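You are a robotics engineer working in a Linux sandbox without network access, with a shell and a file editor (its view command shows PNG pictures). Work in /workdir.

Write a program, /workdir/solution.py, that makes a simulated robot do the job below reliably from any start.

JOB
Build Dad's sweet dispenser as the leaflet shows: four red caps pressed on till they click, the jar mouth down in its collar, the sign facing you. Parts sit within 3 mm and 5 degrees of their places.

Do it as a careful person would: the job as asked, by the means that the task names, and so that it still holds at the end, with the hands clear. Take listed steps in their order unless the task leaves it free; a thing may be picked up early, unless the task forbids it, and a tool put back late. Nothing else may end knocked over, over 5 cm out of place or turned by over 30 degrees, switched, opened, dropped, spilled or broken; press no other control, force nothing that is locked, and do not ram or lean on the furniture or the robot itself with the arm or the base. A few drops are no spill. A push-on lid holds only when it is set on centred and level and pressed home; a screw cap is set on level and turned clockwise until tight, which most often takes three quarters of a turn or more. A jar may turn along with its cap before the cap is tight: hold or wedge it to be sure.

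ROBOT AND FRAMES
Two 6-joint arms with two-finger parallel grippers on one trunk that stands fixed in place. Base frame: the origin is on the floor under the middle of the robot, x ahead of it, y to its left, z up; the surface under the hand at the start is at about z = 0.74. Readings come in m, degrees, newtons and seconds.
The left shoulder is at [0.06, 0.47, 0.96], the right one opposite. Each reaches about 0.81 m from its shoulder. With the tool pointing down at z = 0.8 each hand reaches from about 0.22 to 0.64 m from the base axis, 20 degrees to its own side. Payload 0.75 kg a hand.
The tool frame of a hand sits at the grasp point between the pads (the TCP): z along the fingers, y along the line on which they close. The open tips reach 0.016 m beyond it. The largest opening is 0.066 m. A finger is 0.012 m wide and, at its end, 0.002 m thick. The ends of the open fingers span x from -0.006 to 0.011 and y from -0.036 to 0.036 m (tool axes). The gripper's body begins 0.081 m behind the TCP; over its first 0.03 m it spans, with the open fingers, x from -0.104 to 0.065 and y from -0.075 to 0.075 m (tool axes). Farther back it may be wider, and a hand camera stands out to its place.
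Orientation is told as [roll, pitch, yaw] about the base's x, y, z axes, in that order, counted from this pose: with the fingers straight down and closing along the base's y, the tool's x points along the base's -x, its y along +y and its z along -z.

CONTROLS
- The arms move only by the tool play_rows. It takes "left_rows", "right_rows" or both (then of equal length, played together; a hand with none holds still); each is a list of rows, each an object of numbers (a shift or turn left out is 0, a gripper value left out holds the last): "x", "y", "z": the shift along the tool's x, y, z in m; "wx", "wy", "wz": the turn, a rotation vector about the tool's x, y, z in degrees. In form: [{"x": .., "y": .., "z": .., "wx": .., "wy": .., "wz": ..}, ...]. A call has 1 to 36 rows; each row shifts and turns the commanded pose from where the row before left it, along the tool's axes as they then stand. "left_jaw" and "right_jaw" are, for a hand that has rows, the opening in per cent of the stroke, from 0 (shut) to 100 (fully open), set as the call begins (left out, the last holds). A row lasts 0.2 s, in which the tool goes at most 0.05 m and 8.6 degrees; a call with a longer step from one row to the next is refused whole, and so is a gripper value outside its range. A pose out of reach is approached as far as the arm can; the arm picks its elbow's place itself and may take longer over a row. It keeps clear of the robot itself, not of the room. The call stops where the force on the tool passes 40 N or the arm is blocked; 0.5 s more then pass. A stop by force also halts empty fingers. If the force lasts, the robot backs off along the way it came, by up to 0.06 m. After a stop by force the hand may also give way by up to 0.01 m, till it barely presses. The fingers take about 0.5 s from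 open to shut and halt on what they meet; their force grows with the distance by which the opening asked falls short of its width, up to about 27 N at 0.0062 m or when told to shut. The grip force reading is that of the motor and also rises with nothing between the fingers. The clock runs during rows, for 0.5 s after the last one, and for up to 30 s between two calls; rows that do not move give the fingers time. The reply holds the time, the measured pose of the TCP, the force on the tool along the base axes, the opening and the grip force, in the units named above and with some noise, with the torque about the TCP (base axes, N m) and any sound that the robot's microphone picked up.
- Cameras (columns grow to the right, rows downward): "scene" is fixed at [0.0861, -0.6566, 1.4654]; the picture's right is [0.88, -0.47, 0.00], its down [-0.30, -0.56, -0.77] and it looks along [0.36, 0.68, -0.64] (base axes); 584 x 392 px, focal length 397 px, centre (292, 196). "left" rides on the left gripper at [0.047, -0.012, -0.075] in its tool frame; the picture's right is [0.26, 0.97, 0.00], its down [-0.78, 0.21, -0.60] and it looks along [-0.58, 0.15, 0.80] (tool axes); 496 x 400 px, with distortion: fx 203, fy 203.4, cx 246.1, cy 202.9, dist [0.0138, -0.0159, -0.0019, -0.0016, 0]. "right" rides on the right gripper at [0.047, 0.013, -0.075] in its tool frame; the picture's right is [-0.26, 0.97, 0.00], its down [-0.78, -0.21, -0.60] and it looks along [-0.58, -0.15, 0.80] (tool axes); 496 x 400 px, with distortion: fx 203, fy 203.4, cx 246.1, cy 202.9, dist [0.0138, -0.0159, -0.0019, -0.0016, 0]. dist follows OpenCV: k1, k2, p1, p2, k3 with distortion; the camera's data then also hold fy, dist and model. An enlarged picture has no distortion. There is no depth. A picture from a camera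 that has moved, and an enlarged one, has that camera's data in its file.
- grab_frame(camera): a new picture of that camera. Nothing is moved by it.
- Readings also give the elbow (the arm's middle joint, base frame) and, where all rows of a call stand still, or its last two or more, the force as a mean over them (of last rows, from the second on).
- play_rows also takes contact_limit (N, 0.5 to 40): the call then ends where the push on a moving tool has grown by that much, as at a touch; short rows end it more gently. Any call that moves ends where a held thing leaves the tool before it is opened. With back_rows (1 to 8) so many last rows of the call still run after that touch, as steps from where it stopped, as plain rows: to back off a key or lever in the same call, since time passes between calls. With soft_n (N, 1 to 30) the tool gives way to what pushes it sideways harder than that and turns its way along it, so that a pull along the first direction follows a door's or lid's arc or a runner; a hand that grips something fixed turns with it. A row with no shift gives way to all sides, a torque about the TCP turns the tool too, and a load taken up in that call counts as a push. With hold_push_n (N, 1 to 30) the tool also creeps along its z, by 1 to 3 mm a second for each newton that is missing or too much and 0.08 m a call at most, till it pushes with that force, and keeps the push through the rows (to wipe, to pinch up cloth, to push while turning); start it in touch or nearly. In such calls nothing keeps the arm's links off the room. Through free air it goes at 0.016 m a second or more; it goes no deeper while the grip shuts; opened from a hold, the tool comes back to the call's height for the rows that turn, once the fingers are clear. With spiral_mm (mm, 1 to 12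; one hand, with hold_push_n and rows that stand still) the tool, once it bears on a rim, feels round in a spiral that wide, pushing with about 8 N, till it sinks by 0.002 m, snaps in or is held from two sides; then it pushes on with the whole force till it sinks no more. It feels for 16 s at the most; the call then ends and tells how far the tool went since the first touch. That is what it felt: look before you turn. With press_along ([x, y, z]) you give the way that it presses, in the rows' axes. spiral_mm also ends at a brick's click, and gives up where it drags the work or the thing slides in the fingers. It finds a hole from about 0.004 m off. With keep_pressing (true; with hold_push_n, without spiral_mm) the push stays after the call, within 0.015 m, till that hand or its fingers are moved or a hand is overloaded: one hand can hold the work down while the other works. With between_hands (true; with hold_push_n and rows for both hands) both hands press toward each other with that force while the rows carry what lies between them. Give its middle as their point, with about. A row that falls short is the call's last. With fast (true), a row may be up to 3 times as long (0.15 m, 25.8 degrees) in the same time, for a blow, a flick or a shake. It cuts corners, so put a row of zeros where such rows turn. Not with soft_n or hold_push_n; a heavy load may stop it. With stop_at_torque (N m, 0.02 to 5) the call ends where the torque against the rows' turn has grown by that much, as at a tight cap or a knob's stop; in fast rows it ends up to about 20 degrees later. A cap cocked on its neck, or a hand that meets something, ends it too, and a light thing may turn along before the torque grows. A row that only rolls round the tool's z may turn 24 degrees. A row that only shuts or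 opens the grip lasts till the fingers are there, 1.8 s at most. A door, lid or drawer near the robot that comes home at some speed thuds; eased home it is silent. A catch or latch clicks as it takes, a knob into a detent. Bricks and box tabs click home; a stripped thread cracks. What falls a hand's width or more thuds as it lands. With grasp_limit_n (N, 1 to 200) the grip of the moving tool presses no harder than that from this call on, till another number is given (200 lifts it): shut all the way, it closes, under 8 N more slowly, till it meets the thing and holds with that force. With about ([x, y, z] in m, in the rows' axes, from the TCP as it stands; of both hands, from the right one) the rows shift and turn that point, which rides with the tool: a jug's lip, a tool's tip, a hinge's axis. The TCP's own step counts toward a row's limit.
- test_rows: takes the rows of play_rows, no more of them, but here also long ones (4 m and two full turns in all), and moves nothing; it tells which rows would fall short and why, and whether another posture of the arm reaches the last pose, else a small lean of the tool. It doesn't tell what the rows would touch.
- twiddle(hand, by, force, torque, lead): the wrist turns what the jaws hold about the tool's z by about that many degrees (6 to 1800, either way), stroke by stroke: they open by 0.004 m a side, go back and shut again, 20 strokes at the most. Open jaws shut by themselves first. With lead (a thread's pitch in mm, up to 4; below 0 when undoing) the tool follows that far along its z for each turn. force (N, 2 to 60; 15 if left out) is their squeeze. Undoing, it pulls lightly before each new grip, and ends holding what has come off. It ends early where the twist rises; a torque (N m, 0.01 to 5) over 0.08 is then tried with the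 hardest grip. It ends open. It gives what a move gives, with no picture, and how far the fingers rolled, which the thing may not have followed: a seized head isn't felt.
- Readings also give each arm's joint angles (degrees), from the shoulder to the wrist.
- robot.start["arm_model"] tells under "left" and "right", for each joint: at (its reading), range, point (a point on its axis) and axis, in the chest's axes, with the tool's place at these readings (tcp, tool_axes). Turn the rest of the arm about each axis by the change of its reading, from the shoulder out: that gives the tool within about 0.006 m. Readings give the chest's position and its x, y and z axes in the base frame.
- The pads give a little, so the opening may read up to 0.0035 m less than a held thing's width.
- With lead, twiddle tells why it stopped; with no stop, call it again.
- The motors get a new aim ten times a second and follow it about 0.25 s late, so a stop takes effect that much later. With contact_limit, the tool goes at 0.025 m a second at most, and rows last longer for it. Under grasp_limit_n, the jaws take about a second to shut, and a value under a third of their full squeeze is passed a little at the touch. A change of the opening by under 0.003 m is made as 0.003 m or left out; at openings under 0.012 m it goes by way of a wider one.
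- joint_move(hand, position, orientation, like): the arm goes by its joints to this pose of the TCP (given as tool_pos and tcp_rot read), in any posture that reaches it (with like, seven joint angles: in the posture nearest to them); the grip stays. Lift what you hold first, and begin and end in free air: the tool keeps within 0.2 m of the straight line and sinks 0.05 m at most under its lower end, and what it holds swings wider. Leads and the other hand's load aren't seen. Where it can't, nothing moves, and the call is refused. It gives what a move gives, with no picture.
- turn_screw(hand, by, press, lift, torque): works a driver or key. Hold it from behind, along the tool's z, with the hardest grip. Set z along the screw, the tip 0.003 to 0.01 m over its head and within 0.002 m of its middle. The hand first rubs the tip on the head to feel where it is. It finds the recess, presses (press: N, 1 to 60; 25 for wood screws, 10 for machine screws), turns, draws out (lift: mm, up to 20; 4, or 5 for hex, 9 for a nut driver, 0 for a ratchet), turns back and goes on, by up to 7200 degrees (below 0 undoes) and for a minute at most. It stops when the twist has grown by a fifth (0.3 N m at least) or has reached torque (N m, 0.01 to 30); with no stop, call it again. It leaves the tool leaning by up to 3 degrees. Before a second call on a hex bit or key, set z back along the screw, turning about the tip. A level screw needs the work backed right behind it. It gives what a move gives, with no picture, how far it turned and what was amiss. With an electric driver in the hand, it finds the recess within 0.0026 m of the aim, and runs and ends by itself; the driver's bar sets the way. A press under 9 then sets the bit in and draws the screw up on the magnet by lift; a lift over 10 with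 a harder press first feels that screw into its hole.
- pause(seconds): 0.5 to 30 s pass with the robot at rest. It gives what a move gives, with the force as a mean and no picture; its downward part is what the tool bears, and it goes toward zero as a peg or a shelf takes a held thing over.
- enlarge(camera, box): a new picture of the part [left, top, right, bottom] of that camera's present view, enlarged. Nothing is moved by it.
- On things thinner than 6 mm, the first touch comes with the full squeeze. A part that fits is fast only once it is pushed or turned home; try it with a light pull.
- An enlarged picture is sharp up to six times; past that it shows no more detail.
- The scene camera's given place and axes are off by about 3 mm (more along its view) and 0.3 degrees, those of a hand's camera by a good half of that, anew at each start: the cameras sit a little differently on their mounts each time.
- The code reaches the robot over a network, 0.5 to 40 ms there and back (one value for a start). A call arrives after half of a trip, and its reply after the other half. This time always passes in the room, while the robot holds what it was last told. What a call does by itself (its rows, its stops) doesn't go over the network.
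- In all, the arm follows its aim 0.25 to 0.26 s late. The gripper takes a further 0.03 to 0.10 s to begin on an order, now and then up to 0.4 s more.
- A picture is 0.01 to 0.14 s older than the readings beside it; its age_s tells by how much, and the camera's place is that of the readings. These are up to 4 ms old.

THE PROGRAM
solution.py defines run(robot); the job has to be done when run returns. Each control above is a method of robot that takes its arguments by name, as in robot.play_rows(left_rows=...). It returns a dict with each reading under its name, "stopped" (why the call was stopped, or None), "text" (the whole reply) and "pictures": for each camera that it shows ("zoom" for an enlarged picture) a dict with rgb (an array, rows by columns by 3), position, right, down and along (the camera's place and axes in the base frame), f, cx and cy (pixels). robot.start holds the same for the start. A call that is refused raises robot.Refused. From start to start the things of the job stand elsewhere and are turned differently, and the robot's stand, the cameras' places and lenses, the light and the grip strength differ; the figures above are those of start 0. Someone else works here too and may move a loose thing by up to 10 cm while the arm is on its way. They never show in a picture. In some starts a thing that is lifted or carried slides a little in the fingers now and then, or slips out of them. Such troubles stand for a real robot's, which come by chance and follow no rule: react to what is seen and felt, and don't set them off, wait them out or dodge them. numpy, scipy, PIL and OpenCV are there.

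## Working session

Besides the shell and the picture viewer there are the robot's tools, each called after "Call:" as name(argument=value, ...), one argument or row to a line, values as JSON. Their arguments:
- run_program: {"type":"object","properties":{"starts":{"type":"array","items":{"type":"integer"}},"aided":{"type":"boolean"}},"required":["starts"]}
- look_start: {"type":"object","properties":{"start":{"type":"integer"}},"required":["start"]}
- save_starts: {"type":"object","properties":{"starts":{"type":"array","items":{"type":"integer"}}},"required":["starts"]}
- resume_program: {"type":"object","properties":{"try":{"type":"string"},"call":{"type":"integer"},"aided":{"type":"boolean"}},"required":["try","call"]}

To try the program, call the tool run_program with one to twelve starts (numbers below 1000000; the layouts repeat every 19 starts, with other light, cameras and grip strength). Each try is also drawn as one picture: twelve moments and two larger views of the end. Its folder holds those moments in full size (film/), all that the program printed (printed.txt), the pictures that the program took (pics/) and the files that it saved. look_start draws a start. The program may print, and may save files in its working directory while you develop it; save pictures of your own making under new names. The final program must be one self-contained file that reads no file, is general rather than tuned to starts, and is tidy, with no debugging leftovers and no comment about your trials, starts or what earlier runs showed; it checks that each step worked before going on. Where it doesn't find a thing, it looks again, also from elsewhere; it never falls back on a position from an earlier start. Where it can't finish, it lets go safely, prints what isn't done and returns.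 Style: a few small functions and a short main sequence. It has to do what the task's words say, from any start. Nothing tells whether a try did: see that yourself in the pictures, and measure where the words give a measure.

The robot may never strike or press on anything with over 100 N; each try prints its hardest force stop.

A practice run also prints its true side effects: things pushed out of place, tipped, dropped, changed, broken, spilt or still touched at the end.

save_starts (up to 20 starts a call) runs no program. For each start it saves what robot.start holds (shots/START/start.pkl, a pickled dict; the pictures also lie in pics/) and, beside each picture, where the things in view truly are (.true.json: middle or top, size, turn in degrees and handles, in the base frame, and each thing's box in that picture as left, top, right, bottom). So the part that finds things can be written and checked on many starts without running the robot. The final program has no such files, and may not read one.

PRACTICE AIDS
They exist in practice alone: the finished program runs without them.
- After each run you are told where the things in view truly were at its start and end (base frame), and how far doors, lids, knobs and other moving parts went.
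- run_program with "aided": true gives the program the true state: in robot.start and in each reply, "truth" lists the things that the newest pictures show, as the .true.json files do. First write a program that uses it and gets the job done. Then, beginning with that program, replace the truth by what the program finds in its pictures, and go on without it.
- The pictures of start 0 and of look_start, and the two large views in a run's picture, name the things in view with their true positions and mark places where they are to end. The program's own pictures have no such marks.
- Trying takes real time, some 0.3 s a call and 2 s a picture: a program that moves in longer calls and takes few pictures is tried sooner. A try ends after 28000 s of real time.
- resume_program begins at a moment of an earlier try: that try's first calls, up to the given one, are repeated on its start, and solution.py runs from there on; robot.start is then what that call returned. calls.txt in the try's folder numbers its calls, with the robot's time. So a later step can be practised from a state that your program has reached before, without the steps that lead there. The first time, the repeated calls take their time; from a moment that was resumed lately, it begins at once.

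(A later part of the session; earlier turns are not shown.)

```bash
cd /workdir && cat src/p5_plan.py
```

```text
# ------------------------------------------------------------------------------------ getting about

ROOMY = 18.0


class Bench:
    """The robot's arms and everything that stands before them."""

    def __init__(self, robot):
        self.arms = [Arm(robot, "left"), Arm(robot, "right")]
        self.arms[0].other, self.arms[1].other = self.arms[::-1]
        self.base, self.parts = Thing("base", BASE), leaflet_parts()
        self.trays = [Thing("woodwork tray", WOODWORK_TRAY), Thing("fittings tray", FITTINGS_TRAY)]

    def tray_of(self, part):
        return self.trays[part.kind not in WOODWORK]

    def known(self):
        return [t for t in [self.base] + self.trays + self.parts if t.local is not None]

    def built(self):
        """The base and the parts that sit on it."""
        return [t for t in self.known() if self.base in t.chain()]

    def standing(self, but=()):
        """Shapes and poses of the things that no hand holds."""
        return [(t.shape, t.pose) for t in self.known() if t not in but and all(t is not a.load for a in self.arms)]

    def floor(self, points):
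        """The height of the surface under each point."""
        heights = np.full(len(points), TABLE)
        for thing, half, top in [(t, (146, 141), TRAY_FLOOR) for t in self.trays] + [(self.base, (100, 85), BASE_THICK)]:
            if thing.local is not None:
                heights[(np.abs(apply(inv(thing.pose), points)[:, :2]) < half).all(1)] = TABLE + top
        return heights

    def upright(self, part):
        """The pose in which a part would stand right under where it is."""
        height = self.floor(part.pose[None, :3, 3])[0] - part.shape.corners[:, 2].min()
        return flat(*part.pose[:2, 3], height, yaw_of(part.pose))

    def seat(self, part):
        return self.base.pose @ part.seat

    def level_base(self):
        """Forget the slight tilt and height by which close looks make up for the errors of one posture."""
        self.base.put(flat(*self.base.pose[:2, 3], TABLE + BASE_THICK, yaw_of(self.base.pose)))


def clearance(moving, standing, enough=30.0):
    """The least distance between two lists of (shape, pose), and of the first from the table."""
    least = min([enough] + [apply(A, a.corners)[:, 2].min() - TABLE for a, A in moving])
    for (a, A), (b, B) in itertools.product(moving, standing):
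        if least > 0 and norm(apply(A, a.middle) - apply(B, b.middle)) - a.radius - b.radius < least:
            T = inv(A) @ B
            for one, points in ((a, apply(T, b.points)), (b, apply(inv(T), a.points))):
                points = points[norm(points - one.middle) < one.radius + least]
                least = min(least, one.distance(points).min()) if len(points) else least
    return least


def swept(arm, joints):
    """The arm's body and its load at these joint angles."""
    load = [(arm.load.shape, arm.tool_at(joints) @ arm.carried)] if arm.load else []
    return arm.body(joints, arm.gap) + load


def path_is_clear(arm, path, standing, margin):
    for a, b in zip(path, path[1:]):
        count = int(np.abs(b - a) @ [10, 10, 8, 4, 4, 2] / 30) + 1
        if any(clearance(swept(arm, a + (b - a) * k / count), standing, margin) < margin for k in range(1, count + 1)):
            return False
    return True


def obstacles(bench, arm):
    return bench.standing() + swept(arm.other, arm.other.joints)


def way_out(bench, arm, T):
    """The pose, on a straight line from a tight place, at which the arm and its load have room."""
    standing = obstacles(bench, arm)
    sides = [pose(turn=Z * yaw)[:3, :3] @ unit(Z + 0.5 * X) for yaw in range(0, 360, 45)]
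    best = (clearance(swept(arm, arm.solve(T)), standing, ROOMY), T)
    ways, least = [Z, -T[:3, 2]] + sides, 0.8 * best[0] - 0.3
    if best[0] < 0.5:
        ways, least = ways[:1 if arm.load else 2], -np.inf
    ways = [(0.0, way) for way in ways]
    for distance in range(8, 150, 8):
        if best[0] >= ROOMY:
            break
        poses = [(total, way, pose(distance * way) @ T) for total, way in ways]
        tried = [(clearance(swept(arm, arm.solve(P)), standing, ROOMY), total, way, P) for total, way, P in poses if arm.room(P) > 1]
        tried = sorted((t for t in tried if t[0] > least), key=lambda t: -t[0] - t[1])[:3]
        ways = [(total + room, way) for room, total, way, _ in tried]
        best = max([best] + [(room, P) for room, _, _, P in tried], key=lambda b: b[0])
    return best[1]


def travel(bench, arm, T):
    """Go to a roomy tool pose by the lowest way that keeps clear of everything."""
    ends, standing = [way_out(bench, arm, arm.pose), T], obstacles(bench, arm)
    start, end = [arm.solve(E) for E in ends]
    margin = max(min(clearance(swept(arm, q), standing, ROOMY) for q in (start, end)) - 2, 2)
    for needed in (margin, margin / 2):
        for height in (0, 30, 60, 100, 150, 200, 260):
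            level = min(E[2, 3] for E in ends) + height
            vias = [arm.solve(raised(E, level - E[2, 3])) for E in ends if level > E[2, 3]]
            path = [start] + [np.clip(via, JOINT_LOW, JOINT_HIGH) for via in vias] + [end]
            if path_is_clear(arm, path, standing, needed):
                return arm.follow(path, 25 if arm.load else 40)
    raise Stuck("no clear way for the %s arm" % arm.name)


def go_to(bench, arm, T):
    """Go to a tool pose, the last stretch in a straight line if it is a tight place."""
    outside = way_out(bench, arm, T)
    travel(bench, arm, outside)
    if outside is not T:
        arm.slide(T)


def park(bench, arm):
    T = flat(270, 430 * arm.side, 1120) @ DOWN
    if norm(arm.pose[:3, 3] - T[:3, 3]) > 30:
        travel(bench, arm, T)


def lookout(arm, point, distance, lean, sideways, roll):
    """The tool pose whose camera sees a point past the fingers, leaning towards the shoulder and sideways."""
    away = point - arm.shoulder[:3, 3]
    T = flat(*point, np.degrees(np.arctan2(away[1], away[0]))) @ pose(turn=(sideways, -lean, 0)) @ DOWN
    return T @ pose((0, 0, -distance), Z * roll) @ pose(turn=Y * 16) @ pose(-arm.eye[:3, 3])


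def go_and_see(bench, arm, point, distance, lean=15, sideways=0, roll=0):
    """Go to the lookout with the least added lean that the arm reaches; False if there is none."""
    for more in range(0, 45, 5):
        T = lookout(arm, np.asarray(point, float), distance, lean + more, sideways, roll)
        if arm.room(T) > 6 and clearance(arm.body(arm.solve(T), arm.gap), bench.standing()) > 25:
            travel(bench, arm, T)
            return True
    return False


# ------------------------------------------------------------------------------------ calibration

CALIBRATION_VIEWS = [(20, 0, 0), (10, 20, 70), (40, -10, 80), (15, -25, 10), (35, -20, -70), (5, 5, -85), (35, 25, -10)]


def solve_errors(bench, sightings):
    """Find both arms' errors and the base's place from camera poses seen from the base; gives the misfits."""
    def misfit(values):
        base, rows = flat(*values[:2], TABLE + BASE_THICK, values[2]), []
        for arm, told_joints, seen in sightings:
            errors = values[3:].reshape(2, -1)[bench.arms.index(arm)]
            rows.append(six(inv(arm.camera_for(told_joints, errors)) @ base @ seen) / np.repeat([0.6, 0.13], 3))
        return np.r_[np.ravel(rows), values[3:] / np.tile(Arm.ERROR_SPREAD, 2)]

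    guess = np.r_[bench.base.pose[:2, 3], yaw_of(bench.base.pose), bench.arms[0].errors, bench.arms[1].errors]
    values = least_squares(misfit, guess, loss="soft_l1", f_scale=2.0, max_nfev=25).x
    bench.base.put(flat(*values[:2], TABLE + BASE_THICK, values[2]))
    for arm, errors in zip(bench.arms, values[3:].reshape(2, -1)):
        arm.errors = errors
        arm.set_told(arm.told)
    return np.abs(misfit(values)[:6 * len(sightings)]).reshape(-1, 6).max(1)


def spot_base(bench, arm):
    """Find the base from high up, before the arm's errors are known."""
    base, top = bench.base, TABLE + BASE_THICK
    for x, y, roll in ((490, -20, 0), (490, -20, 60), (490, -120, -50), (490, 80, 20)):
        if go_and_see(bench, arm, (x, y, top), 400, 20, 0, roll):
            view = arm.picture(box(240, 240, 0) + (x, y, top), 1.0)
            turns = [flat(x, y, top, yaw) for yaw in range(0, 360, 6)]
            if best_fit(view, base, rank_poses(view, base, turns, grid(210, 6), 4, 8), (20, 20, 15, 4, 4, 5)) > 0.7:
                return solve_errors(bench, [(arm, view.told_joints, inv(base.pose) @ view.pose)])
            base.local = None
    raise Stuck("the base is not to be seen")


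def sight_base(bench, arm, reach):
    """A list with the camera's pose as seen from the base, or an empty one."""
    base, expected = bench.base, bench.base.pose
    view = arm.picture(base.corners, 1.1 + reach / 100)
    turns = [expected @ pose(turn=Z * yaw) for yaw in span(reach / 6, 2.5)]
    score = best_fit(view, base, rank_poses(view, base, turns, grid(reach, 2.5), 3, 3), (20, 20, 20, 5, 5, 5))
    score = min(score, fit([view], [base], {base: (20, 20, 20, 5, 5, 5)}))
    seen = inv(base.pose) @ view.pose
    base.put(expected)
    return [(arm, view.told_joints, seen)] if score > 0.75 else []


def calibrate(bench):
    """Look at the base from several sides with each hand, and work out the errors of the arms' readings."""
    for arm in bench.arms:
        park(bench, arm)
    spot_base(bench, bench.arms[0])
    sightings = []
    for arm in bench.arms:
        count = 0
        for k, (lean, sideways, roll) in enumerate(CALIBRATION_VIEWS * 2):
            if count < 7 and go_and_see(bench, arm, bench.base.middle, 270 + 4 * k, lean, sideways, roll):
                sightings += sight_base(bench, arm, 50 if count < 2 else 20)
                misfits = solve_errors(bench, sightings) if sightings else []
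                if count > 3 and max(misfits) > 4:
                    del sightings[np.argmax(misfits)]
                count = sum(s[0] is arm for s in sightings)
        if count < 5:
            raise Stuck("the %s arm could not be calibrated" % arm.name)
        park(bench, arm)
    return solve_errors(bench, sightings)


# ------------------------------------------------------------------------------------ finding things

STANDING = (6, 6, 1.5, 0.4, 0.4, 6)
NEARLY = (1.5, 1.5, 1, 0.3, 0.3, 1)
SURE, LIKELY = 0.62, 0.66


def spread_for(view, point, step):
    """How many pixels half a step at this point makes."""
    return max(2.0, 0.6 * step * view.f / apply(inv(view.pose), point)[2])


def is_taken(bench, thing):
    """Whether a part stands where another one is known to be."""
    return thing in bench.parts and any(t is not thing and t in bench.parts and norm(t.middle - thing.middle) < 11 for t in bench.known())


def shows_most(bench, view, thing):
    whole = thing.shape.outline(apply(inv(thing.pose), view.pose[:3, 3]))
    return len(Edges(view, thing, [t for t in bench.known() if thing not in t.chain()]).ids) > 0.55 * len(whole)


def likeness(bench, views, thing):
    """How well the views bear out a thing where it stands; one view alone does not do."""
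    T, scores = thing.pose, []
    for view in views:
        if shows_most(bench, view, thing):
            score = fit([view], [thing], {thing: NEARLY}, bench.known(), (2.5, 2, 1.5, 1.2))
            scores.append(score * min(1.0, 0.5 + view.tinted(thing)))
            thing.put(T)
    return sum(scores) / max(len(scores), 1.6)


def standing_poses(bench, view, thing, centre, reach):
    """The likeliest poses of a thing that stands anywhere within reach of a point."""
    step = np.clip(thing.shape.radius / 8, 2.5, 5)
    shifts = grid(reach, step)
    if thing in bench.parts:
        shifts[:, 2] = bench.floor(shifts + centre) - TABLE
        shifts = shifts[shifts[:, 0] + centre[0] < bench.tray_of(thing).pose[0, 3] + 165]
        for other in (t for t in bench.parts if t.local is not None and t is not thing):
            shifts = shifts[norm(shifts[:, :2] + centre[:2] - other.middle[:2]) > 14]
    yaws = np.arange(0, 360 / len(thing.kind.twins), 15 if thing.kind.twins is ANY_TURN else 6)
    yaws = span(24, 3) - 90 if thing in bench.trays else yaws
    turns = [flat(*centre[:2], TABLE - thing.shape.corners[:, 2].min(), yaw) for yaw in yaws]
    return rank_poses(view, thing, turns, shifts, spread_for(view, centre, step), 3)


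def guesses(bench, views, thing, centre, reach):
    """Lists of (view, pose) to try: where a thing was last seen, in its rack, and then anywhere."""
    tray, yaws = bench.tray_of(thing), (0, 180) if thing.kind is BOARD else (0,)
    if thing.local is not None:
        yield list(itertools.product(views, [thing.pose]))
    if thing.kind in RACK_SLOTS:
        yield list(itertools.product(views, [tray.pose @ flat(*slot, yaw) for slot in RACK_SLOTS[thing.kind] for yaw in yaws]))
    if thing.kind not in (PANE, PANEL, SIGN):
        yield [(view, T) for view in views for T in standing_poses(bench, view, thing, centre, reach)]


def find(bench, views, thing, centre, reach):
    """Find a thing in the views of a place; False, with its pose as it was, unless they bear one out."""
    before = thing.local
    for tries in guesses(bench, views, thing, centre, reach):
        fitted, scored = [], [(0.0, None)]
        for view, T in tries:
            thing.put(T)
            if not is_taken(bench, thing) and shows_most(bench, view, thing):
                fitted.append((fit([view], [thing], {thing: STANDING}, bench.known()), thing.pose))
        for _, T in sorted(fitted, key=lambda f: -f[0])[:4]:
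            thing.put(T)
            scored.append((likeness(bench, views, thing), T))
        score, thing.local = max(scored, key=lambda s: s[0])
        note("  find", thing.name, "%.2f" % score, thing.local is not None and six(thing.local), np.array([s[0] for s in scored]) * 10)
        if score > LIKELY:
            return True
        thing.local = before
    return False


def views_of(bench, arm, centre, reach):
    """Pictures of a place on the table from three sides."""
    views = []
    for sideways, roll in ((15, 35), (-15, -35), (0, 85), (0, 0), (0, -85)):
        if len(views) < 3 and go_and_see(bench, arm, centre, 150 + 1.3 * reach, 12, sideways * arm.side, roll * arm.side):
            views.append(arm.picture(rod(reach, 0, 40, centre), 1.0))
    return views


def find_at(bench, centre, reach, things):
    """Look for things round a point; gives those that are not there."""
    arm = bench.arms[int(centre[1] < 0)]
    park(bench, arm.other)
    views = views_of(bench, arm, centre, reach)
    return [thing for thing in things if not find(bench, views, thing, centre, reach)]


def survey(bench):
    """Find the base, the trays and all loose parts afresh."""
    middle = np.r_[np.mean([t.pose[:2, 3] for t in bench.known() if t not in bench.parts], axis=0), TABLE]
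    loose, missing = [p for kind in WOODWORK + FITTINGS for p in bench.parts if p.kind is kind and p.parent is None], []
    for tray, kinds, side in zip(bench.trays, (WOODWORK, FITTINGS), (1, -1)):
        centre = middle + (-50, 290 * side, 0) if tray.local is None else tray.pose[:3, 3]
        missing += find_at(bench, centre - 15 * X, 225, [tray] + [p for p in loose if p.kind in kinds])
    if any(tray in missing for tray in bench.trays):
        raise Stuck("a tray is not to be found")
    middle = np.mean([tray.pose[:3, 3] for tray in bench.trays], axis=0)
    missing += find_at(bench, middle, 225, [bench.base])
    places = [middle + (x, y, 0) for y in (0, 240, -240, 480, -480) for x in (-80, 80)]
    while missing and places:
        near = (bench.tray_of(missing[0]) if missing[0].local is None else missing[0]).middle
        near = near if missing[0].local is not None else near + (-50, 0.5 * (near - middle)[1], 0)
        missing = find_at(bench, places.pop(np.argmin(norm(places - near))), 150, missing)
    if missing:
        raise Stuck("the %s is not to be found" % missing[0].name)


def look_again(bench, arm, thing, reach=14):
    """Refine a standing thing's pose from where the arm is; False if it is not there."""
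    T, view = thing.pose, arm.picture(np.vstack([thing.corners + d for d in box(reach, reach, 0)]))
    turns = [T] if thing.kind.twins is ANY_TURN else [pose(T[:3, 3], Z * yaw) @ pose(-T[:3, 3]) @ T for yaw in span(reach, 3.5)]
    poses = [T] + rank_poses(view, thing, turns, grid(reach, 1.5), spread_for(view, thing.middle, 1.5), 2)
    if best_fit(view, thing, poses, STANDING, bench.known()) > SURE:
        return True
    thing.put(T, thing.parent)
    return False
```

```bash
cd /workdir && cat src/p7_job.py src/p8_main.py
```

```text
# ------------------------------------------------------------------------------------ handling

IN_HAND = (3, 1, 3, 1.2, 3, 1.2)
AT_REST = (2, 2, 1.5, 0.3, 0.3, 0.5)
ASKEW = (3, 3, 3, 0.5, 0.5, 0.5)
SETTLED = (1.5, 1.5, 2, 2, 2, 2)
WIDE = (18, 13, 10, 7, 5, 3, 2, 1.5, 1.2)


def note(*words):
    pass


def draw_back(arm, distance):
    arm.slide(backed(arm.pose, distance), 25)


def reach_in(arm, tool, away):
    """Go down the tool's axis to a pose, correcting on the way; draws back if something is in the way."""
    for distance in (max(away / 2, 16), 7, 0, 0):
        if norm(six(inv(backed(tool, distance)) @ arm.pose)[:3]) > 1.3:
            arm.slide(backed(tool, distance), free=False)
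            if (arm.pose - arm.bound_for)[2, 3] > 6:
                draw_back(arm, away - distance + 10)
                raise Stuck("something is in the way of the %s hand" % arm.name)
            arm.learn()


def grasp(bench, arm, thing, grip, gap):
    """Look at a thing from close by, and close the fingers on it."""
    planned, tool = thing.pose, thing.pose @ grip.tool
    away = stand_off(thing, planned, tool)
    park(bench, arm.other)
    if arm.gap < FULL_GAP - 3:
        arm.jaw(FULL_GAP)
    go_to(bench, arm, backed(tool, away))
    if not look_again(bench, arm, thing):
        raise Stuck("the %s is not where it was" % thing.name, thing)
    if norm(thing.corners - apply(planned, thing.shape.corners)).max() > 9:
        raise Stuck("the %s does not stand as planned" % thing.name)
    if gap < FULL_GAP:
        arm.jaw(gap)
    reach_in(arm, thing.pose @ grip.tool, away)
    note("grasp", thing.name, six(inv(thing.pose @ grip.tool) @ arm.pose))
    arm.jaw(0)
    note(" gap", arm.gap, grip.width, (arm.pose - arm.bound_for)[:3, 3])
    if not grip.width - 3.7 < arm.gap < grip.width + 3:
        arm.jaw(gap)
        draw_back(arm, away)
        raise Stuck("the fingers missed the %s" % thing.name)


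def pick(bench, arm, part, grip):
    grasp(bench, arm, part, grip, min(FULL_GAP, grip.width + 16))
    arm.hold.local, arm.load, arm.grip, arm.clicked = pose(PAD), part, grip, False
    off_centre = apply(inv(arm.pose) @ part.pose @ grip.tool, PAD)[1]
    part.put(pose(-off_centre * arm.pose[:3, 1]) @ part.pose, arm.hold)
    arm.goal = arm.told_joints
    arm.slide(raised(arm.pose, 35), 8)


def post_watcher(bench, arm, target):
    """Bring the other hand to where its camera sees the held part go into its seat; False if it can't."""
    part, watcher, tool = arm.load, arm.other, target @ inv(arm.carried)
    point = apply(target, Z * part.kind.depth)
    busy = bench.standing() + [b for T in (tool, backed(tool, 90), arm.pose) for b in arm.body(arm.solve(T), FULL_GAP)]
    covers = [(t.shape, t.pose) for t in bench.built() if not t.kind.clear] + arm.body(arm.solve(tool), arm.gap)
    foot = apply(raised(target, part.kind.depth + 4), part.shape.points[part.shape.points[:, 2] < part.shape.corners[:, 2].min() + 9])
    options = []
    for lean, sideways in itertools.product((35, 50, 62), (-40, -20, 0, 20, 40)):
        T = lookout(watcher, point, 230, lean, sideways, 0)
        if watcher.room(T) > 5:
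            eye = (T @ watcher.eye)[:3, 3]
            hidden = np.any([shape.hides(apply(inv(P), eye), apply(inv(P), foot)) for shape, P in covers], axis=0)
            options.append((hidden.mean() + abs(sideways) / 400 + abs(lean - 50) / 200, T))
    for _, T in sorted(options, key=lambda option: option[0]):
        if clearance(watcher.body(watcher.solve(T), watcher.gap), busy, 35) >= 35:
            travel(bench, watcher, T)
            return True
    return False


def find_in_hand(bench, arm, view):
    """Fit the held part; where it has slid or turned between the pads, search for it there."""
    part, before = arm.load, arm.hold.local
    results = [(fit([view], [part], {arm.hold: IN_HAND}, bench.known())[part], arm.hold.local)]
    if results[0][0] < 0.75:
        turns = [arm.pose @ before @ pose(turn=Y * turn) @ part.local for turn in span(24, 3)]
        shifts = grid(13, 1.3)[:, [0, 2, 1]] @ arm.pose[:3, :3].T
        for T in rank_poses(view, part, turns, shifts, spread_for(view, part.middle, 1.3), 4):
            arm.hold.put(T @ inv(part.local), arm)
            results.append((fit([view], [part], {arm.hold: IN_HAND}, bench.known())[part] - 0.08, arm.hold.local))
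    agreement, arm.hold.local = max(results, key=lambda r: r[0])
    note(" in hand", np.array([r[0] for r in results]) * 10, six(inv(before) @ arm.hold.local))
    if agreement < 0.4:
        arm.hold.local = before
        raise Stuck("the %s is not seen in the hand" % part.name)


def watch(bench, arm, target, watched=False):
    """Refine the pose of the held part, and of the dispenser, from pictures of both; whether the dispenser is seen."""
    part, built = arm.load, bench.built()
    points = np.vstack([part.corners, apply(target, part.shape.corners + 15 * np.sign(part.shape.corners) * [1, 1, 0])])
    views = [a.picture(points) for a in [arm, arm.other][:1 + watched]]
    find_in_hand(bench, arm, views[0])
    loose, before = {arm.hold: IN_HAND, bench.base: AT_REST}, bench.base.pose
    if watched:
        fit(views[1:], built, {views[1]: ASKEW}, bench.known(), WIDE)
        loose[views[1]] = ASKEW
    agreement = fit(views, [part] + built, loose, bench.known())
    if max(agreement[t] for t in built) < 0.75:
        bench.base.put(before)
        agreement = fit(views, built, {bench.base: STANDING}, bench.known(), WIDE)
    note(" watch", np.array(list(agreement.values())) * 10, six(inv(before) @ bench.base.pose))
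    if max(agreement[t] for t in built) < SURE:
        bench.base.put(before)
        return False
    return True


def offset(arm, target):
    """Where the held part is, seen from its target."""
    return six(inv(target) @ arm.load.pose)


def lower(arm, target, height, free=True):
    """Bring the held part to a height over its target; gives the height that it gets to."""
    arm.slide(raised(target, height) @ inv(arm.carried), 8, free)
    note("  lower %.1f" % height, offset(arm, target))
    return offset(arm, target)[2]


def rub_down(arm, target, height, wide, rows=30):
    """As lower, but feeling for the way."""
    arm.feel(raised(target, height) @ inv(arm.carried), arm.load.pose[:3, 3], wide, rows)
    note("  rub %.1f" % height, offset(arm, target))
    return offset(arm, target)[2]


def push_home(arm, target):
    """Lower a part that seems to have entered its seat to the bottom; whether it gets there."""
    rim, height = arm.load.kind.depth, offset(arm, target)[2]
    for beyond, wide in ((5, 2.5), (8, 5), (11, 7)):
        while True:
            step = np.clip(2 * (rim - height - 3), 0, 16)
            before, height = height, rub_down(arm, target, max(height - step, 0) - beyond, wide, 12)
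            if height < 2.2 or before - height < 2:
                break
        if height < 2.2 or height > rim - 4:
            break
    return height < 2.2


def centre(arm, target):
    """Lift a part that has play in its seat off the bottom, and set it down in the middle."""
    for _ in range(5):
        if lower(arm, target, 3) > 1 and norm(offset(arm, target)[:2]) < 0.7:
            break
    lower(arm, target, -1, False)


def press_till_click(arm, point, most):
    """Push a point of the tool straight down, harder and harder, till a cap clicks or the tool slips past it."""
    aim = start = arm.pose
    try:
        for force in range(4, most, 3):
            if arm.clicked or (start - arm.pose)[2, 3] > 8:
                break
            arm.press(aim, apply(arm.pose, point), -force * Z)
            aim = pose(0.5 * (start - arm.pose)[:3, 3] * [1, 1, 0]) @ aim
            note("  press", force, (arm.pose - start)[:3, 3], arm.reply[arm.name + "_contact_force"])
    except Stuck as trouble:
        print(trouble)
    arm.relax()


def tamp(bench, arm, cap):
    """Press a cap home with the shut fingertips, where it was too tight for the grip on its sides."""
    for _ in range(3):
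        inspect(bench, arm, cap)
        tip = TIP + X * np.clip(-25 * arm.pose[2, 0], -4, 4)
        tool = pose(apply(cap.pose, 16 * Z) - apply(arm.pose, tip)) @ arm.pose
        arm.jaw(0)
        for height in (16, 9, 5, 3):
            arm.slide(raised(tool, height), 8)
        arm.slide(raised(tool, -1), 8, False)
        press_till_click(arm, tip, 36)
        arm.slide(raised(arm.pose, 25))
        arm.jaw(FULL_GAP)
        if arm.clicked:
            return
    cap.put(cap.pose)
    raise Stuck("the %s does not click" % cap.name)


def insert(bench, arm, seat):
    """Line the held part up over its seat and rub it in; where it stays on the rim, lift it and try again."""
    part, rim, watched = arm.load, arm.load.kind.depth, False

    def look():
        if not watch(bench, arm, bench.base.pose @ seat, watched):
            raise Stuck("the base is not where it was", bench.base)
        return bench.base.pose @ seat

    travel(bench, arm, way_out(bench, arm, raised(bench.base.pose @ seat, rim + HOVER) @ inv(arm.carried)))
    target = look()
    for attempt in range(6):
        lower(arm, target, rim + 11, attempt == 0)
        if attempt == 2:
            watched = post_watcher(bench, arm, target)
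        target = look()
        if clearance(arm.body(arm.solve(target @ inv(arm.carried)), arm.gap), bench.standing()) < 0:
            raise Stuck("the %s has slid in the fingers" % part.name)
        for height in (rim + 7, rim + 4):
            lower(arm, target, height)
        if rub_down(arm, target, rim - 5, 5.5 + attempt / 2) < rim - 1 and push_home(arm, target) or arm.clicked:
            return
    lower(arm, target, rim + HOVER, False)
    raise Stuck("the %s does not go in" % part.name)


def set_down(bench, arm, target):
    """Put the held part down on a free spot and let go."""
    go_to(bench, arm, raised(target, HOVER) @ inv(arm.carried))
    watch(bench, arm, target)
    for height in (10, 4, -3):
        lower(arm, target, height, height > 0)
    release(arm, 16, bench.upright(arm.load))


def release(arm, slack, T, parent=None):
    """Let go of the part, which rests at T, and draw back."""
    part = arm.load
    arm.relax()
    arm.jaw(arm.gap + slack)
    part.put(T, parent)
    arm.load, arm.goal = None, arm.told_joints
    draw_back(arm, stand_off(part, T, arm.pose))
    arm.jaw(FULL_GAP)


def inspect(bench, arm, part):
    """Look whether a part that was let go of sits right down in its seat; if not, it counts as loose again."""
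    seat, view = part.local, arm.picture(apply(part.pose, part.shape.corners * [1.3, 1.3, 1]), 1.3)
    fit([view], [t for t in bench.built() if t is not part], {bench.base: AT_REST}, bench.known())
    seated = best_fit(view, part, [part.pose], SETTLED, bench.known())
    note("inspect", part.name, seated * 10, six(inv(seat) @ part.local))
    off = six(inv(seat) @ part.local)
    if seated < 0.8 or norm(off[:3]) > 3.5:
        heights = np.arange(0, part.kind.depth + 6, 3.0)
        best = best_fit(view, part, [raised(bench.base.pose @ seat, h) for h in heights], (3, 3, 3, 4, 4, 4), bench.known())
        off = six(inv(seat) @ part.local)
        note("inspect again", best * 10, off)
        if best > max(seated, SURE) and (norm(off[:3]) > 4.5 or norm(off[3:5]) > 6):
            part.put(part.pose)
            raise Stuck("the %s does not sit right" % part.name)
    part.local = seat
    if seated < 0.45:
        part.put(part.pose)
        raise Stuck("the %s is not in its place" % part.name, part)


def install(bench, part):
    """Take a part to its seat, by way of another spot if it needs another grip there."""
    for _ in range(4):
        bench.level_base()
        move = plan_move(bench, part)
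        arm, seat = move.arm, inv(bench.base.pose) @ move.target
        note("plan", part.name, move.arm.name, move.final, "%.1f" % move.cost, six(move.grip.tool))
        if arm.load is None:
            pick(bench, arm, part, move.grip)
        if not move.final:
            set_down(bench, arm, move.target)
            continue
        insert(bench, arm, seat)
        if part.kind is CAP:
            press_till_click(arm, arm.carried[:3, 3], 17)
        elif part.kind in (PLATE, JAR, DISH):
            centre(arm, bench.base.pose @ seat)
        release(arm, 8, bench.base.pose @ seat, bench.base)
        if not arm.clicked:
            (tamp if part.kind is CAP else inspect)(bench, arm, part)
        return
    raise Stuck("no grip takes the %s to its place" % part.name)


# ------------------------------------------------------------------------------------ the base


def plan_drag(bench, target):
    """The move that takes the base as far as may be towards a pose. Only the land between the mortises turns it."""
    base = bench.base
    for share in (1, 0.7, 0.4, 0.2):
        end, best = between(base.pose, target, share), Move(np.inf)
        grips = [g for g in all_grips(BASE) if g.width > 20 or abs(yaw_of(inv(base.pose) @ end)) < 4]
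        for arm in bench.arms:
            smooth = [g for g in grips if all(strain(arm, [between(base.pose, end, s) @ g.tool for s in (a, a + 0.34)]) < np.inf
                                              for a in (0, 0.33, 0.66))]
            for grip in smooth:
                grip.rank = 0 if grip.width > 20 else 10
            move = best_move([arm], Station(bench, base, [base.pose], 0, 12), Station(bench, base, [end], 0, 12), smooth, best.cost)
            best = move if move.arm else best
        if best.arm:
            return best
    raise Stuck("the base is out of reach")


def drag(bench, move):
    """Grip the base and slide it to a pose in short steps; the command runs ahead by as much as the arm trails."""
    arm, base, gap, turns = move.arm, bench.base, move.grip.width + 12, move.grip.width > 20
    grasp(bench, arm, base, move.grip, gap)
    start, command = base.pose, arm.pose
    count = int(max(norm((move.target - start)[:2, 3]) / 20, abs(yaw_of(inv(start) @ move.target)) / 12)) + 1
    for k in range(1, count + 6):
        before, way = arm.pose, between(start, move.target, min(k / count, 1))
        miss, turn = (way - base.pose)[:3, 3] * [1, 1, 0], turns * yaw_of(inv(base.pose) @ way)
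        if k > count and norm(miss) < 5 and abs(turn) < 2.5:
            break
        about = base.pose[:3, 3] + (command - arm.pose)[:3, 3]
        command = pose(about + 0.8 * miss, Z * 0.8 * turn) @ pose(-about) @ command
        if norm((command - arm.pose)[:3, 3]) > 100 or arm.room(command) < -6:
            break
        arm.slide(command, 8, False)
        guess = arm.pose @ inv(before) @ base.pose
        base.put(flat(*guess[:2, 3], base.pose[2, 3], yaw_of(guess)))
        seen = k % 2 or look_again(bench, arm, base, 21)
        note(" drag", seen, six(base.pose), miss, turn, (arm.pose - command)[:3, 3], arm.gap)
        if not seen:
            break
    arm.relax()
    arm.jaw(gap)
    arm.goal = arm.told_joints
    draw_back(arm, 60)
    arm.jaw(FULL_GAP)
    if not look_again(bench, arm, base, 21):
        raise Stuck("the base is not where it was", base)


def bring_base(bench):
    """Slide the base to the front of the mat, where both hands reach it, with its front to the robot."""
    for _ in range(8):
        goal, middle = base_goal(bench)
        (x, y), turn = bench.base.pose[:2, 3], wrap(yaw_of(goal) - yaw_of(bench.base.pose))
        if norm(goal[:2, 3] - (x, y)) < 14 and abs(turn) < 5:
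            return
        if abs(turn) > 20:
            centred = abs(y - middle) < 8 and x < goal[0, 3] + 40
            goal = flat(goal[0, 3] + 10, middle, goal[2, 3], yaw_of(bench.base.pose) + centred * np.clip(turn, -100, 100))
        move = plan_drag(bench, goal)
        note("plan drag", move.arm.name, move.cost, move.grip.width, six(move.grip.tool), six(move.target))
        drag(bench, move)
    raise Stuck("the base does not get to its place")


# ------------------------------------------------------------------------------------ the job


def free_hands(bench):
    """After a mishap, take both hands up and away; gives the parts that have fallen from them."""
    fallen = []
    for arm in sorted(bench.arms, key=lambda a: a.pose[2, 3]):
        part = arm.load
        if part and arm.clicked:
            release(arm, 8, bench.seat(part), bench.base)
        elif part and arm.gap < arm.grip.width - 3.7:
            part.put(bench.upright(part))
            arm.load = None
            fallen.append(part)
        arm.relax()
        if arm.load is None and arm.gap < FULL_GAP - 3:
            arm.jaw(arm.gap + 10)
        arm.slide(way_out(bench, arm, arm.pose), 8)
        park(bench, arm)
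        if arm.load is None:
            arm.jaw(FULL_GAP)
    return fallen


def persist(bench, step, *parts):
    """Do a step; after a mishap, look where things are now and try again."""
    trouble = None
    for attempt in range(6):
        try:
            if trouble:
                lost = free_hands(bench) + [t for t in [trouble.thing] if t]
                if attempt > 2 or any(find_at(bench, t.middle, 130, [t]) for t in lost):
                    survey(bench)
            return None if parts and parts[0].parent is bench.base else step(bench, *parts)
        except Stuck as stuck:
            note("STUCK", stuck)
            trouble = stuck
    raise trouble


def run(robot):
    bench = Bench(robot)
    try:
        calibrate(bench)
        survey(bench)
        persist(bench, bring_base)
        for part in bench.parts:
            persist(bench, install, part)
    except Stuck as trouble:
        print("Stopped:", trouble)
    free_hands(bench)
```

```bash
cd /workdir && cat dev/full.py dev/harness.py build.py sm.py lg.sh dev/ed.py dev/lv.py; cat dev/drysol.py; ls dev runs | head -150
```

```text
import sys; sys.path.insert(0,'/workdir/dev')
from harness import *
RESUME=None
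def run(robot):
    R=Rec(robot)
    try:
        if RESUME: b=load_state(R,*RESUME); install_hooks(R,b)
        else:
            b=Bench(R); install_hooks(R,b)
            log(calibrate(b)); survey(b); save_state('survey')
        if len(b.built())==1: persist(b,bring_base); save_state('base')
        for p in b.parts:
            if p.parent is None: persist(b,install,p); save_state(p.name.replace(' ','_'))
            elif p.parent is b.base: p.local=min([p.seat@pose(turn=Z*t) for t in p.kind.twins],key=lambda T:np.abs(T-p.local).sum())
        free_hands(b); log('DONE')
    except Exception: log(traceback.format_exc()); print(traceback.format_exc()[-120:])
    CUR['flush']()
import pickle,time,os,sys,traceback
import numpy as np, cv2
import core
from core import *
np.set_printoptions(precision=1,suppress=True,linewidth=200)
class Rec:
    def __init__(s,robot):
        s.robot=robot; s.start=robot.start; s.Refused=robot.Refused; s.n=0; s.truth={}; s.note(robot.start); s.log=[]
    def note(s,r):
        tr=r.get('truth')
        if tr: s.truth=tr['things'] if isinstance(tr,dict) else tr
    def __getattr__(s,n):
        if n.startswith('__'): raise AttributeError(n)
        def f(**k):
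            r=getattr(s.robot,n)(**k); s.n+=1; s.note(r); return r
        return f
_log=None
def log(*a):
    global _log
    if _log is None or _log.name!=os.path.abspath('log.txt'): _log=open(os.path.abspath('log.txt'),'a')
    print(*a,file=_log,flush=True)
def overlay(view,things,others=None,scale=1):
    im=cv2.resize(np.clip(255*(view.rgb/255.)**.8,0,255).astype('u1'),None,fx=scale,fy=scale,interpolation=cv2.INTER_CUBIC)
    for t in things:
        e=Edges(view,t,others or things)
        if len(e.ids)<5: continue
        e.measure(1.2)
        for p,a in zip(e.pixels,e.support): cv2.circle(im,tuple(np.round((p+0.5)*scale*16-8).astype(int)),9,(0,255,0) if a>0.5 else (255,0,255),-1,cv2.LINE_AA,4)
    return im
# ---- logging of notes, views, checkpoints
VIEWS=[]; CUR={}
def install_hooks(R,b,keep=True):
    os.makedirs('v',exist_ok=True); CUR.update(R=R,b=b,view=None)
    def flush():
        while VIEWS:
            v=VIEWS.pop(); ts=[]
            for t in b.known():
                n=Thing(t.name,t.kind); n.put(CUR['poses'].get(t.name,t.pose)); ts.append(n)
            cv2.imwrite('v/%03d.jpg'%v.n,np.hstack([np.clip(255*(v.rgb/255.)**.8,0,255).astype('u1'),overlay(v,ts)])[...,::-1],[1,92])
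            if keep: pickle.dump(dict(tag=str(v.n),arm=v.hand,rgb=v.rgb,f=v.f,centre=v.centre,pose=v.pose,fingers=[T for _,T in v.fingers],other=[T for _,T in v.other_arm],truth=v.truth,tool=v.tool,gap=v.gap,prior=v.prior,post={t.name:t.pose for t in ts},load=v.load),open('v/%03d.pkl'%v.n,'wb'))
    CUR['flush']=flush; CUR['poses']={}
    if not hasattr(Arm,'_pic'): Arm._pic,Arm._play=Arm.picture,Arm.play
    def pic(a,*x,**k):
        v=Arm._pic(a,*x,**k); v.n,v.hand,v.truth,v.tool,v.gap=R.n,a.name,R.truth,a.pose,a.gap; v.prior={t.name:t.pose for t in b.known()}; v.load=a.load and a.load.name; VIEWS.append(v); return v
    def play(a,*x,**k):
        flush(); p0=a.pose
        try: Arm._play(a,*x,**k)
        finally:
            g=a.bound_for; print('#%d %s rows %d want'%(R.n,a.name[0],len(x[0])),(g-p0)[:3,3],'miss',(a.pose-g)[:3,3],'dq',a.told_joints-a.goal,'lag',a.command-a.told_joints,'h',''.join('-0+'[int(h)+1] for h in a.heading),'droop',a.droop,'slack',a.slack[:3],'gap %.1f'%a.gap,'F',np.array(a.reply[a.name+'_contact_force']),k or '',file=open('moves.txt','a'))
        extra=[l for l in a.reply['text'].split('\n') if not l.startswith(('time','left','right','chest','stops so far'))]
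        if any(extra): log('#%d TEXT'%R.n,*extra)
    Arm.picture,Arm.play=pic,play
    core.note=lambda *a:log('#%d'%R.n,*[np.round(x,1) if isinstance(x,(float,np.floating)) else x for x in a])
def save_state(tag):
    R,b=CUR['R'],CUR['b']; CUR['flush'](); nodes=[b.base]+b.trays+b.parts+b.arms+[a.hold for a in b.arms]
    st=dict(n=R.n,nodes=[(n.local,nodes.index(n.parent) if n.parent else None) for n in nodes],arms=[(a.errors,(a.command,a.droop,a.goal,a.heading,a.slack),a.mount,{k:v for k,v in a.lens.items()},nodes.index(a.load) if a.load else None,a.told,a.gap) for a in b.arms])
    pickle.dump(st,open('state_%s.pkl'%tag,'wb')); log('== state',tag,'call',R.n,'time',b.arms[0].reply['time'],b.arms[1].reply['time'],'cpu %.0f'%time.process_time())
def load_state(R,fn,start):
    st=pickle.load(open(fn,'rb')); R.n=st['n']; real=R.start; R.start=pickle.load(open(f'/workdir/shots/{start%19}/start.pkl','rb')); b=Bench(R); R.start=real
    nodes=[b.base]+b.trays+b.parts+b.arms+[a.hold for a in b.arms]
    for n,(l,p) in zip(nodes,st['nodes']): n.local,n.parent=l,None if p is None else nodes[p]
    for a,(e,aim,m,lens,ld,told,gap) in zip(b.arms,st['arms']):
        a.errors,(a.command,a.droop,a.goal,a.heading,a.slack),a.mount,a.lens,a.load,a.gap=e,(*aim,SLACK)[:5],m,lens,None if ld is None else nodes[ld],gap; a.set_told(told)
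        if 'left_tool_pos' in real: a.read(real)
    return b
import glob,sys
src=''.join(open(f).read()+('\n' if i<0 else '') for i,f in enumerate(sorted(glob.glob('/workdir/src/p*.py'))))
open('/workdir/dev/core.py','w').write(src)
if 'final' in sys.argv: open('/workdir/solution.py','w').write(src)
print(src.count('\n'),'lines')
# compact summary of runs: python3 sm.py 032
import sys,glob,re
for d in sorted(glob.glob('/workdir/runs/%s*'%sys.argv[1])):
    try: L=open(d+'/log.txt').read().split('\n')
    except FileNotFoundError: print(d,'no log'); continue
    out=[]; rubs=0; relay=0
    for l in L:
        if re.search(r'lower (\S+)',l) : pass
        if re.match(r'#\d+ +watch',l): rubs+=1
        if re.match(r'#\d+ plan .* False',l): relay+=1
        if 'plan drag' in l: out.append('d')
        if 'STUCK' in l: out.append('\n   <%s>'%re.sub(r'; the commanded.*|\(the readings.*|STUCK |stopped in ','',l)[:95])
        if 'inspect again' in l: out.append('?')
        if 'TEXT' in l and 'snap' not in l: out.append('[%s]'%l[:60].replace('TEXT heard: ',''))
        m=re.match(r'== state (\S+) call (\d+)',l)
        if m:
            n=rubs-relay-1; out.append(m[1][:2]+m[1][-1]+'*'*relay+(str(n) if n>1 else '').join('()' if n>1 else ('',''))); rubs=relay=0; last=l
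        if l.startswith('DONE'): out.append('DONE '+last.split('call')[1])
        if re.match(r'\S*(Error|Stuck)',l): out.append('\n   FAIL '+l[:100])
    print(d.split('/')[-1],' '.join(out))
#!/bin/bash
# usage: lg.sh RUNDIR [grep-v pattern]
grep -v " find " /workdir/runs/$1*/log.txt | grep -Ev "${2:-ZZZZ}" | sed -E 's/watch \[ ?([0-9.]+)[^]]*\]/watch \1/; s/(inspect [a-z0-9 ]*) \[ ?([0-9.]+)[^]]* ([0-9.]+) *\]/\1 \2 .. \3/; s/ +/ /g' | cut -c1-150
def sub(fn,a,b,n=1):
    fn='/workdir/src/'+fn if '/' not in fn else fn
    s=open(fn).read(); assert s.count(a)>=1,(fn,a); assert n!=1 or s.count(a)==1,('many',fn,a); open(fn,'w').write(s.replace(a,b))
import pickle,sys,glob; sys.path.insert(0,'/workdir/dev')
from harness import *
from truthy import true_things
from rect2 import rectify
from rect import paste
def lv(fn):
    o=pickle.load(open(fn,'rb')); v=View.__new__(View); Node.__init__(v,o['pose']); v.rgb,v.f,v.centre=o['rgb'],o['f'],o['centre']; v.size=np.array(v.rgb.shape[1::-1])
    v.fingers=[(FINGERS[s],T) for s,T in zip((-1,1),o['fingers'])]; v.tone=cv2.GaussianBlur(np.sqrt(v.rgb.astype('f4'))*16,(0,0),.8)
    v.other_arm=list(zip([FINGERS[-1],FINGERS[1],PALM,LOWER_ARM],o.get('other',[])))
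    v.logs=np.log(cv2.GaussianBlur(v.rgb.astype(np.float32),(0,0),1.5)+6)
    v.tag,v.hand,v.truth,v.tool,v.gap,v.prior,v.post,v.load=[o[k] for k in('tag','arm','truth','tool','gap','prior','post','load')]; return v
# runs solution.py's run() on the fake robot with vision stubbed, to catch crashes before using the simulator
import sys,os; sys.path.insert(0,'/workdir/dev'); sys.path.insert(0,'/workdir'); os.makedirs('/tmp/dry',exist_ok=True); os.chdir('/tmp/dry'); open('log.txt','w'); open('moves.txt','w')
from dry import *
import harness
F=Fake(1); F.r['text']=''; F.w=10
ls=harness.load_state
def load_state(R,fn,start):
    real=R.start; R.start={}; b=ls(R,fn,start); R.start=real
    for a in b.arms:
        h=a.name; F.T[h]=a.shoulder@frames(a.command)[-1]; F.q[h]=a.told_joints; F.M[h]=a.told; F.r[h+'_finger_gap']=a.gap/1000; F.a[h].mount=a.mount
    F.play_rows(); return b
harness.load_state=load_state
g0=core.grasp
def grasp(bench,arm,thing,grip,gap): F.w=grip.width; return g0(bench,arm,thing,grip,gap)
core.grasp=grasp; pr=F.play_rows
def play(**k):
    for h in('left','right'):
        if k.get(h+'_jaw')==0: F.r[h+'_finger_gap']=F.w/1000; del k[h+'_jaw']
    return pr(**k)
F.play_rows=play
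import solution
pc=core.press_till_click
def ptc(a,p,m): pc(a,p,m); a.clicked=m>10
core.press_till_click=ptc
bf=core.best_fit; core.best_fit=lambda v,t,*a,**k:(t.put(flat(553,0,770,-90)) if t.kind is BASE and t.local is None else 0,.9)[1]
core.fit=lambda views,things,loose,others=(),*a,**k:{t:.9 for t in things}
solution.run(F); os.system('tail -12 log.txt')
dev:
__pycache__
camdata.py
camfit.py
camfit2.py
core.py
dbg.py
dry.py
dry2.py
drysol.py
ed.py
errfit.py
exp.py
findtest.py
fitdims.py
fitfinger.py
fitpar.py
full.py
geo.py
harness.py
ikfit.py
ikfit2.py
kin.py
lv.py
models0.py
plantest.py
plot.py
rect.py
rect2.py
sysid.py
truthy.py
util.py

runs:
002_start1
003_start11
004_start11
004_start12
005_start1
006_start1
006_start10
006_start13
006_start15
006_start3
007_start7
008_start7
009_start7
010_start7
011_start7
012_start12
012_start16
013_start7
014_start1
014_start9
015_start1
015_start9
016_start1
017_start0
017_start10
017_start14
017_start25
017_start26
017_start5
018_start0
018_start10
018_start14
018_start5
019_start5
020_start1
021_start1
022_start1
023_start1
024_start1
025_start1
026_start1
027_start1
028_start1
029_start1
030_start1
031_start1
032_start38
032_start40
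032_start42
032_start47
032_start48
032_start52
```

View /workdir/start0/pics/000_scene.png

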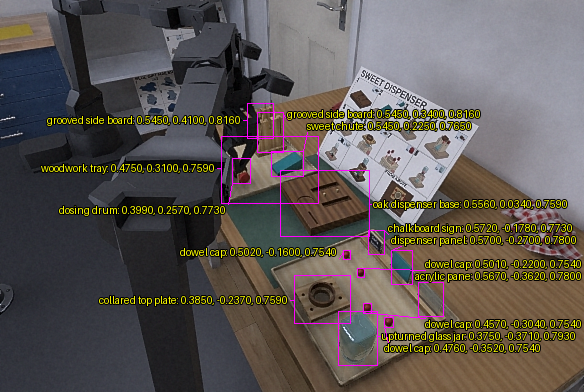

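```bash
cd /workdir && python3 sm.py 032; ./lg.sh 032_start38 | sed -n 1,110p | tail -75; ls runs/032_start38 runs/032_start38/v | head -80
```

```text
032_start38 suy d d bae che(2) 
   <#188 the right side board does not go in> 
   <#194 no grip takes the right side board to its place> 
   <#199 no grip takes the right side board to its place> 
   <#217 a tray is not to be found> 
   <#305 the back panel is not to be found> 
   <#324 a tray is not to be found> 
   FAIL core.Stuck: a tray is not to be found
032_start40 suy d 
   <#59 the base is not where it was> d bae che(4) rid(4) led(2) drm(4) ace 
   <#285 something is in the way of the right hand> 
   <#314 the back panel has slid in the fingers> 
   <#320 no grip takes the back panel to its place> 
   <#338 a tray is not to be found> 
   <#357 a tray is not to be found> 
   <#376 a tray is not to be found> 
   FAIL core.Stuck: a tray is not to be found
032_start42 
   FAIL core.Stuck: the acrylic pane is not to be found
032_start47 suy d d d bae ? che rid*(3) 
   <#204 something is in the way of the left hand> led drm 
   <#261 the acrylic pane does not stand as planned> 
   <#274 something is in the way of the right hand> 
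   <#284 the acrylic pane is not where it was> 
   <#334 the acrylic pane has slid in the fingers> 
   <#420 the sign is not to be found> 
   <#506 the sign is not to be found> 
   FAIL core.Stuck: the sign is not to be found
032_start48 suy d d bae che rid*(4) led(3) drm ace(2) ? bal 
   <#360 the top plate does not go in> 
   <#367 no grip takes the top plate to its place> 
   <#372 no grip takes the top plate to its place> 
   <#390 a tray is not to be found> 
   <#409 a tray is not to be found> 
   <#428 a tray is not to be found> 
   FAIL core.Stuck: a tray is not to be found
032_start52 suy d d d bae che(2) rid led drm ? 
   <#246 the acrylic pane does not sit right> 
   <#253 no grip takes the acrylic pane to its place> 
   <#259 no grip takes the acrylic pane to its place> 
   <#350 the acrylic pane is not to be found> 
   <#442 the acrylic pane is not to be found> 
   <#534 the acrylic pane is not to be found> 
   FAIL core.Stuck: the acrylic pane is not to be found
#114 rub 4.5 [-1. -1. 3.3 -0.3 -0. 0.1]
#115 rub -5.0 [-0.4 0.3 -0. 0.2 -0.3 0.1]
#120 inspect chute 9.9 [ 0.7 0.5 -0. -0.5 -0. -0.1]
== state chute call 120 time 258.5 136.7 cpu 40
#120 plan right side board left False 6.7 [ 0. 3. 83. 127.3 -127.3 0. ]
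#127 grasp right side board [ 1.4 -0.6 1.2 -0. 0.3 -0.2]
#128 gap 17.5 17.8 [0.1 0.1 0. ]
#132 in hand [7.2 7.6 8.8 8.8 8.7] [-0.3 -0.9 5.9 -0. 0.9 0.2]
#132 watch 9.6 [ 0.8 0.4 1.3 -0. 0.1 0.1]
#133 lower 10.0 [-0.6 0.3 10. 0.3 0.1 -0.1]
#134 lower 4.0 [ 1.9 -0.2 2.6 -0.2 -0. -0. ]
#135 lower -3.0 [ 0.3 1.8 1.2 0.3 -0.1 -0.1]
#139 plan right side board right True 2.6 [ 0. 8.1 80. 110.4 -110.4 29.6]
#146 grasp right side board [-0. -0.2 -0.3 0.1 -0. 0.2]
#147 gap 17.5 17.8 [0.8 0.9 0.1]
#151 in hand [9.4] [-0.4 -0.5 -0.2 0.8 -0.3 0.4]
#151 watch 9.5 [-1.8 -0.4 0.7 -0. 0. -0.1]
#152 lower 23.0 [-2.6 1.6 20.9 0.3 0.4 0.3]
#153 in hand [9.4] [ 0.1 -0. 0.2 -0. 0.2 0. ]
#153 watch 9.3 [-0.2 -0.1 0.1 -0.2 -0.1 -0.1]
#154 lower 19.0 [-0.3 -0.1 19.2 -0.2 0.2 0.2]
#155 lower 16.0 [-0.4 -0.9 15.6 0. 0.1 -0.1]
#156 rub 7.0 [ 1.8 0.8 10.1 -0.4 0.2 0.2]
#157 rub 5.1 [ 1.7 -0.1 9.4 -0.6 0.1 0.1]
#158 lower 23.0 [ 0.9 2.3 20.7 -0.2 0.4 0.3]
#159 in hand [9.3] [ 0. 0.1 -0.4 -1.2 2.5 -0.5]
#159 watch 9.3 [-0.2 -0.2 0.4 -0.1 -0.2 -0. ]
#160 lower 19.0 [-2. 0.1 18.6 0. 0.6 0.2]
#161 lower 16.0 [ 1.5 -0.4 18. -0.1 -0.4 -0.3]
#162 rub 7.0 [-0.2 -3. 10.5 -0.6 -0.2 -0.3]
#163 rub 5.5 [ 0.1 -2.4 9.1 -0.4 -0.3 -0.3]
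#164 lower 23.0 [-0.8 -1.5 20.2 0. 0.1 -0. ]
#165 in hand [9.5] [ 0.1 0. -0.1 -0.2 3.2 -0.1]
#165 watch 9.6 [-0.2 0.1 -0.1 -0.1 -0. 0. ]
#166 lower 19.0 [ 1.5 -1.5 21.4 -0.5 -0.3 0.1]
#167 lower 16.0 [-0.8 2.3 14.3 0.5 0.2 -0.2]
#168 rub 7.0 [-0.8 -0.5 9.5 -0.3 0.1 -0.3]
#169 rub 4.5 [-0.2 -0.2 8.3 -0.2 -0.1 -0.2]
#170 lower 23.0 [-2. 0.4 19.5 0.2 0.4 -0.3]
#171 in hand [6.7 8.7 8.7 8.7 8.7] [ 0.1 0. -0.2 -0.2 4.7 0. ]
#171 watch 9.5 [-0.1 -0.3 0.1 -0. -0.1 0. ]
#172 lower 19.0 [-0. -0.1 20.2 -0.2 -0.4 -0. ]
#173 lower 16.0 [ 0.9 1. 17.2 0.3 0.1 -0.3]
#174 rub 7.0 [-0.7 -3.1 9.6 -0.4 0.1 -0.3]
#175 rub 4.6 [-0.8 -3.5 9.5 -0.5 0.2 -0.3]
#176 lower 23.0 [-2. -0.2 16. 0.4 0.6 -0.1]
#177 in hand [9.5] [-0. 0.1 -0.2 0.2 2.5 0. ]
#177 watch 9.5 [ 0.1 0. -0.1 -0. -0. 0. ]
#178 lower 19.0 [ 0.3 -0.1 19.6 -0.1 0.2 -0. ]
#179 lower 16.0 [ 1. -2. 17.5 -0.1 -0.3 -0.1]
#180 rub 7.0 [ 0.3 -1.5 10.6 -0.6 0.3 0.2]
#181 rub 5.6 [ 0.9 -0.1 9.6 -0.4 0.1 0.1]
#182 lower 23.0 [-0.6 2.6 15.4 0.4 0.9 0.1]
#183 in hand [9.4] [ 0.1 0. -0.1 -0.7 2.5 -0.7]
#183 watch 9.4 [-0.1 0.1 -0. 0. -0.2 0. ]
#184 lower 19.0 [ 0.4 -0.9 19. -0.2 0.1 0. ]
#185 lower 16.0 [ 0.7 -1.1 17.8 -0.2 -0.1 -0. ]
#186 rub 7.0 [-1.9 -3.5 10.4 -0.4 0. -0.4]
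#187 rub 5.4 [-1.6 -3.3 10. -0.3 -0.1 -0.3]
#188 lower 32.0 [-3.4 0.1 25.6 0.6 0.8 -0.1]
#188 STUCK the right side board does not go in
#194 STUCK no grip takes the right side board to its place
#199 STUCK no grip takes the right side board to its place
#217 STUCK a tray is not to be found
#305 STUCK the back panel is not to be found
#324 STUCK a tray is not to be found
Traceback (most recent call last):
 File "solution.py", line 13, in run
 if p.parent is None: persist(b,install,p); save_state(p.name.replace(' ','_'))
 ~~~~~~~^^^^^^^^^^^^^
 File "/workdir/dev/core.py", line 1647, in persist
 raise trouble
 File "/workdir/dev/core.py", line 1642, in persist
 survey(bench)
 ~~~~~~^^^^^^^
runs/032_start38:
calls.txt
film
film.png
log.txt
moves.txt
pics
printed.txt
solution.py
state_base.pkl
state_chute.pkl
state_survey.pkl
v

runs/032_start38/v:
004.jpg
004.pkl
006.jpg
006.pkl
008.jpg
008.pkl
010.jpg
010.pkl
012.jpg
012.pkl
014.jpg
014.pkl
016.jpg
016.pkl
018.jpg
018.pkl
021.jpg
021.pkl
023.jpg
023.pkl
025.jpg
025.pkl
027.jpg
027.pkl
029.jpg
029.pkl
031.jpg
031.pkl
033.jpg
033.pkl
036.jpg
036.pkl
038.jpg
038.pkl
040.jpg
040.pkl
043.jpg
043.pkl
045.jpg
045.pkl
047.jpg
047.pkl
050.jpg
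050.pkl
052.jpg
052.pkl
054.jpg
054.pkl
056.jpg
056.pkl
064.jpg
064.pkl
067.jpg
067.pkl
070.jpg
070.pkl
076.jpg
076.pkl
078.jpg
078.pkl
087.jpg
087.pkl
093.jpg
093.pkl
095.jpg
```

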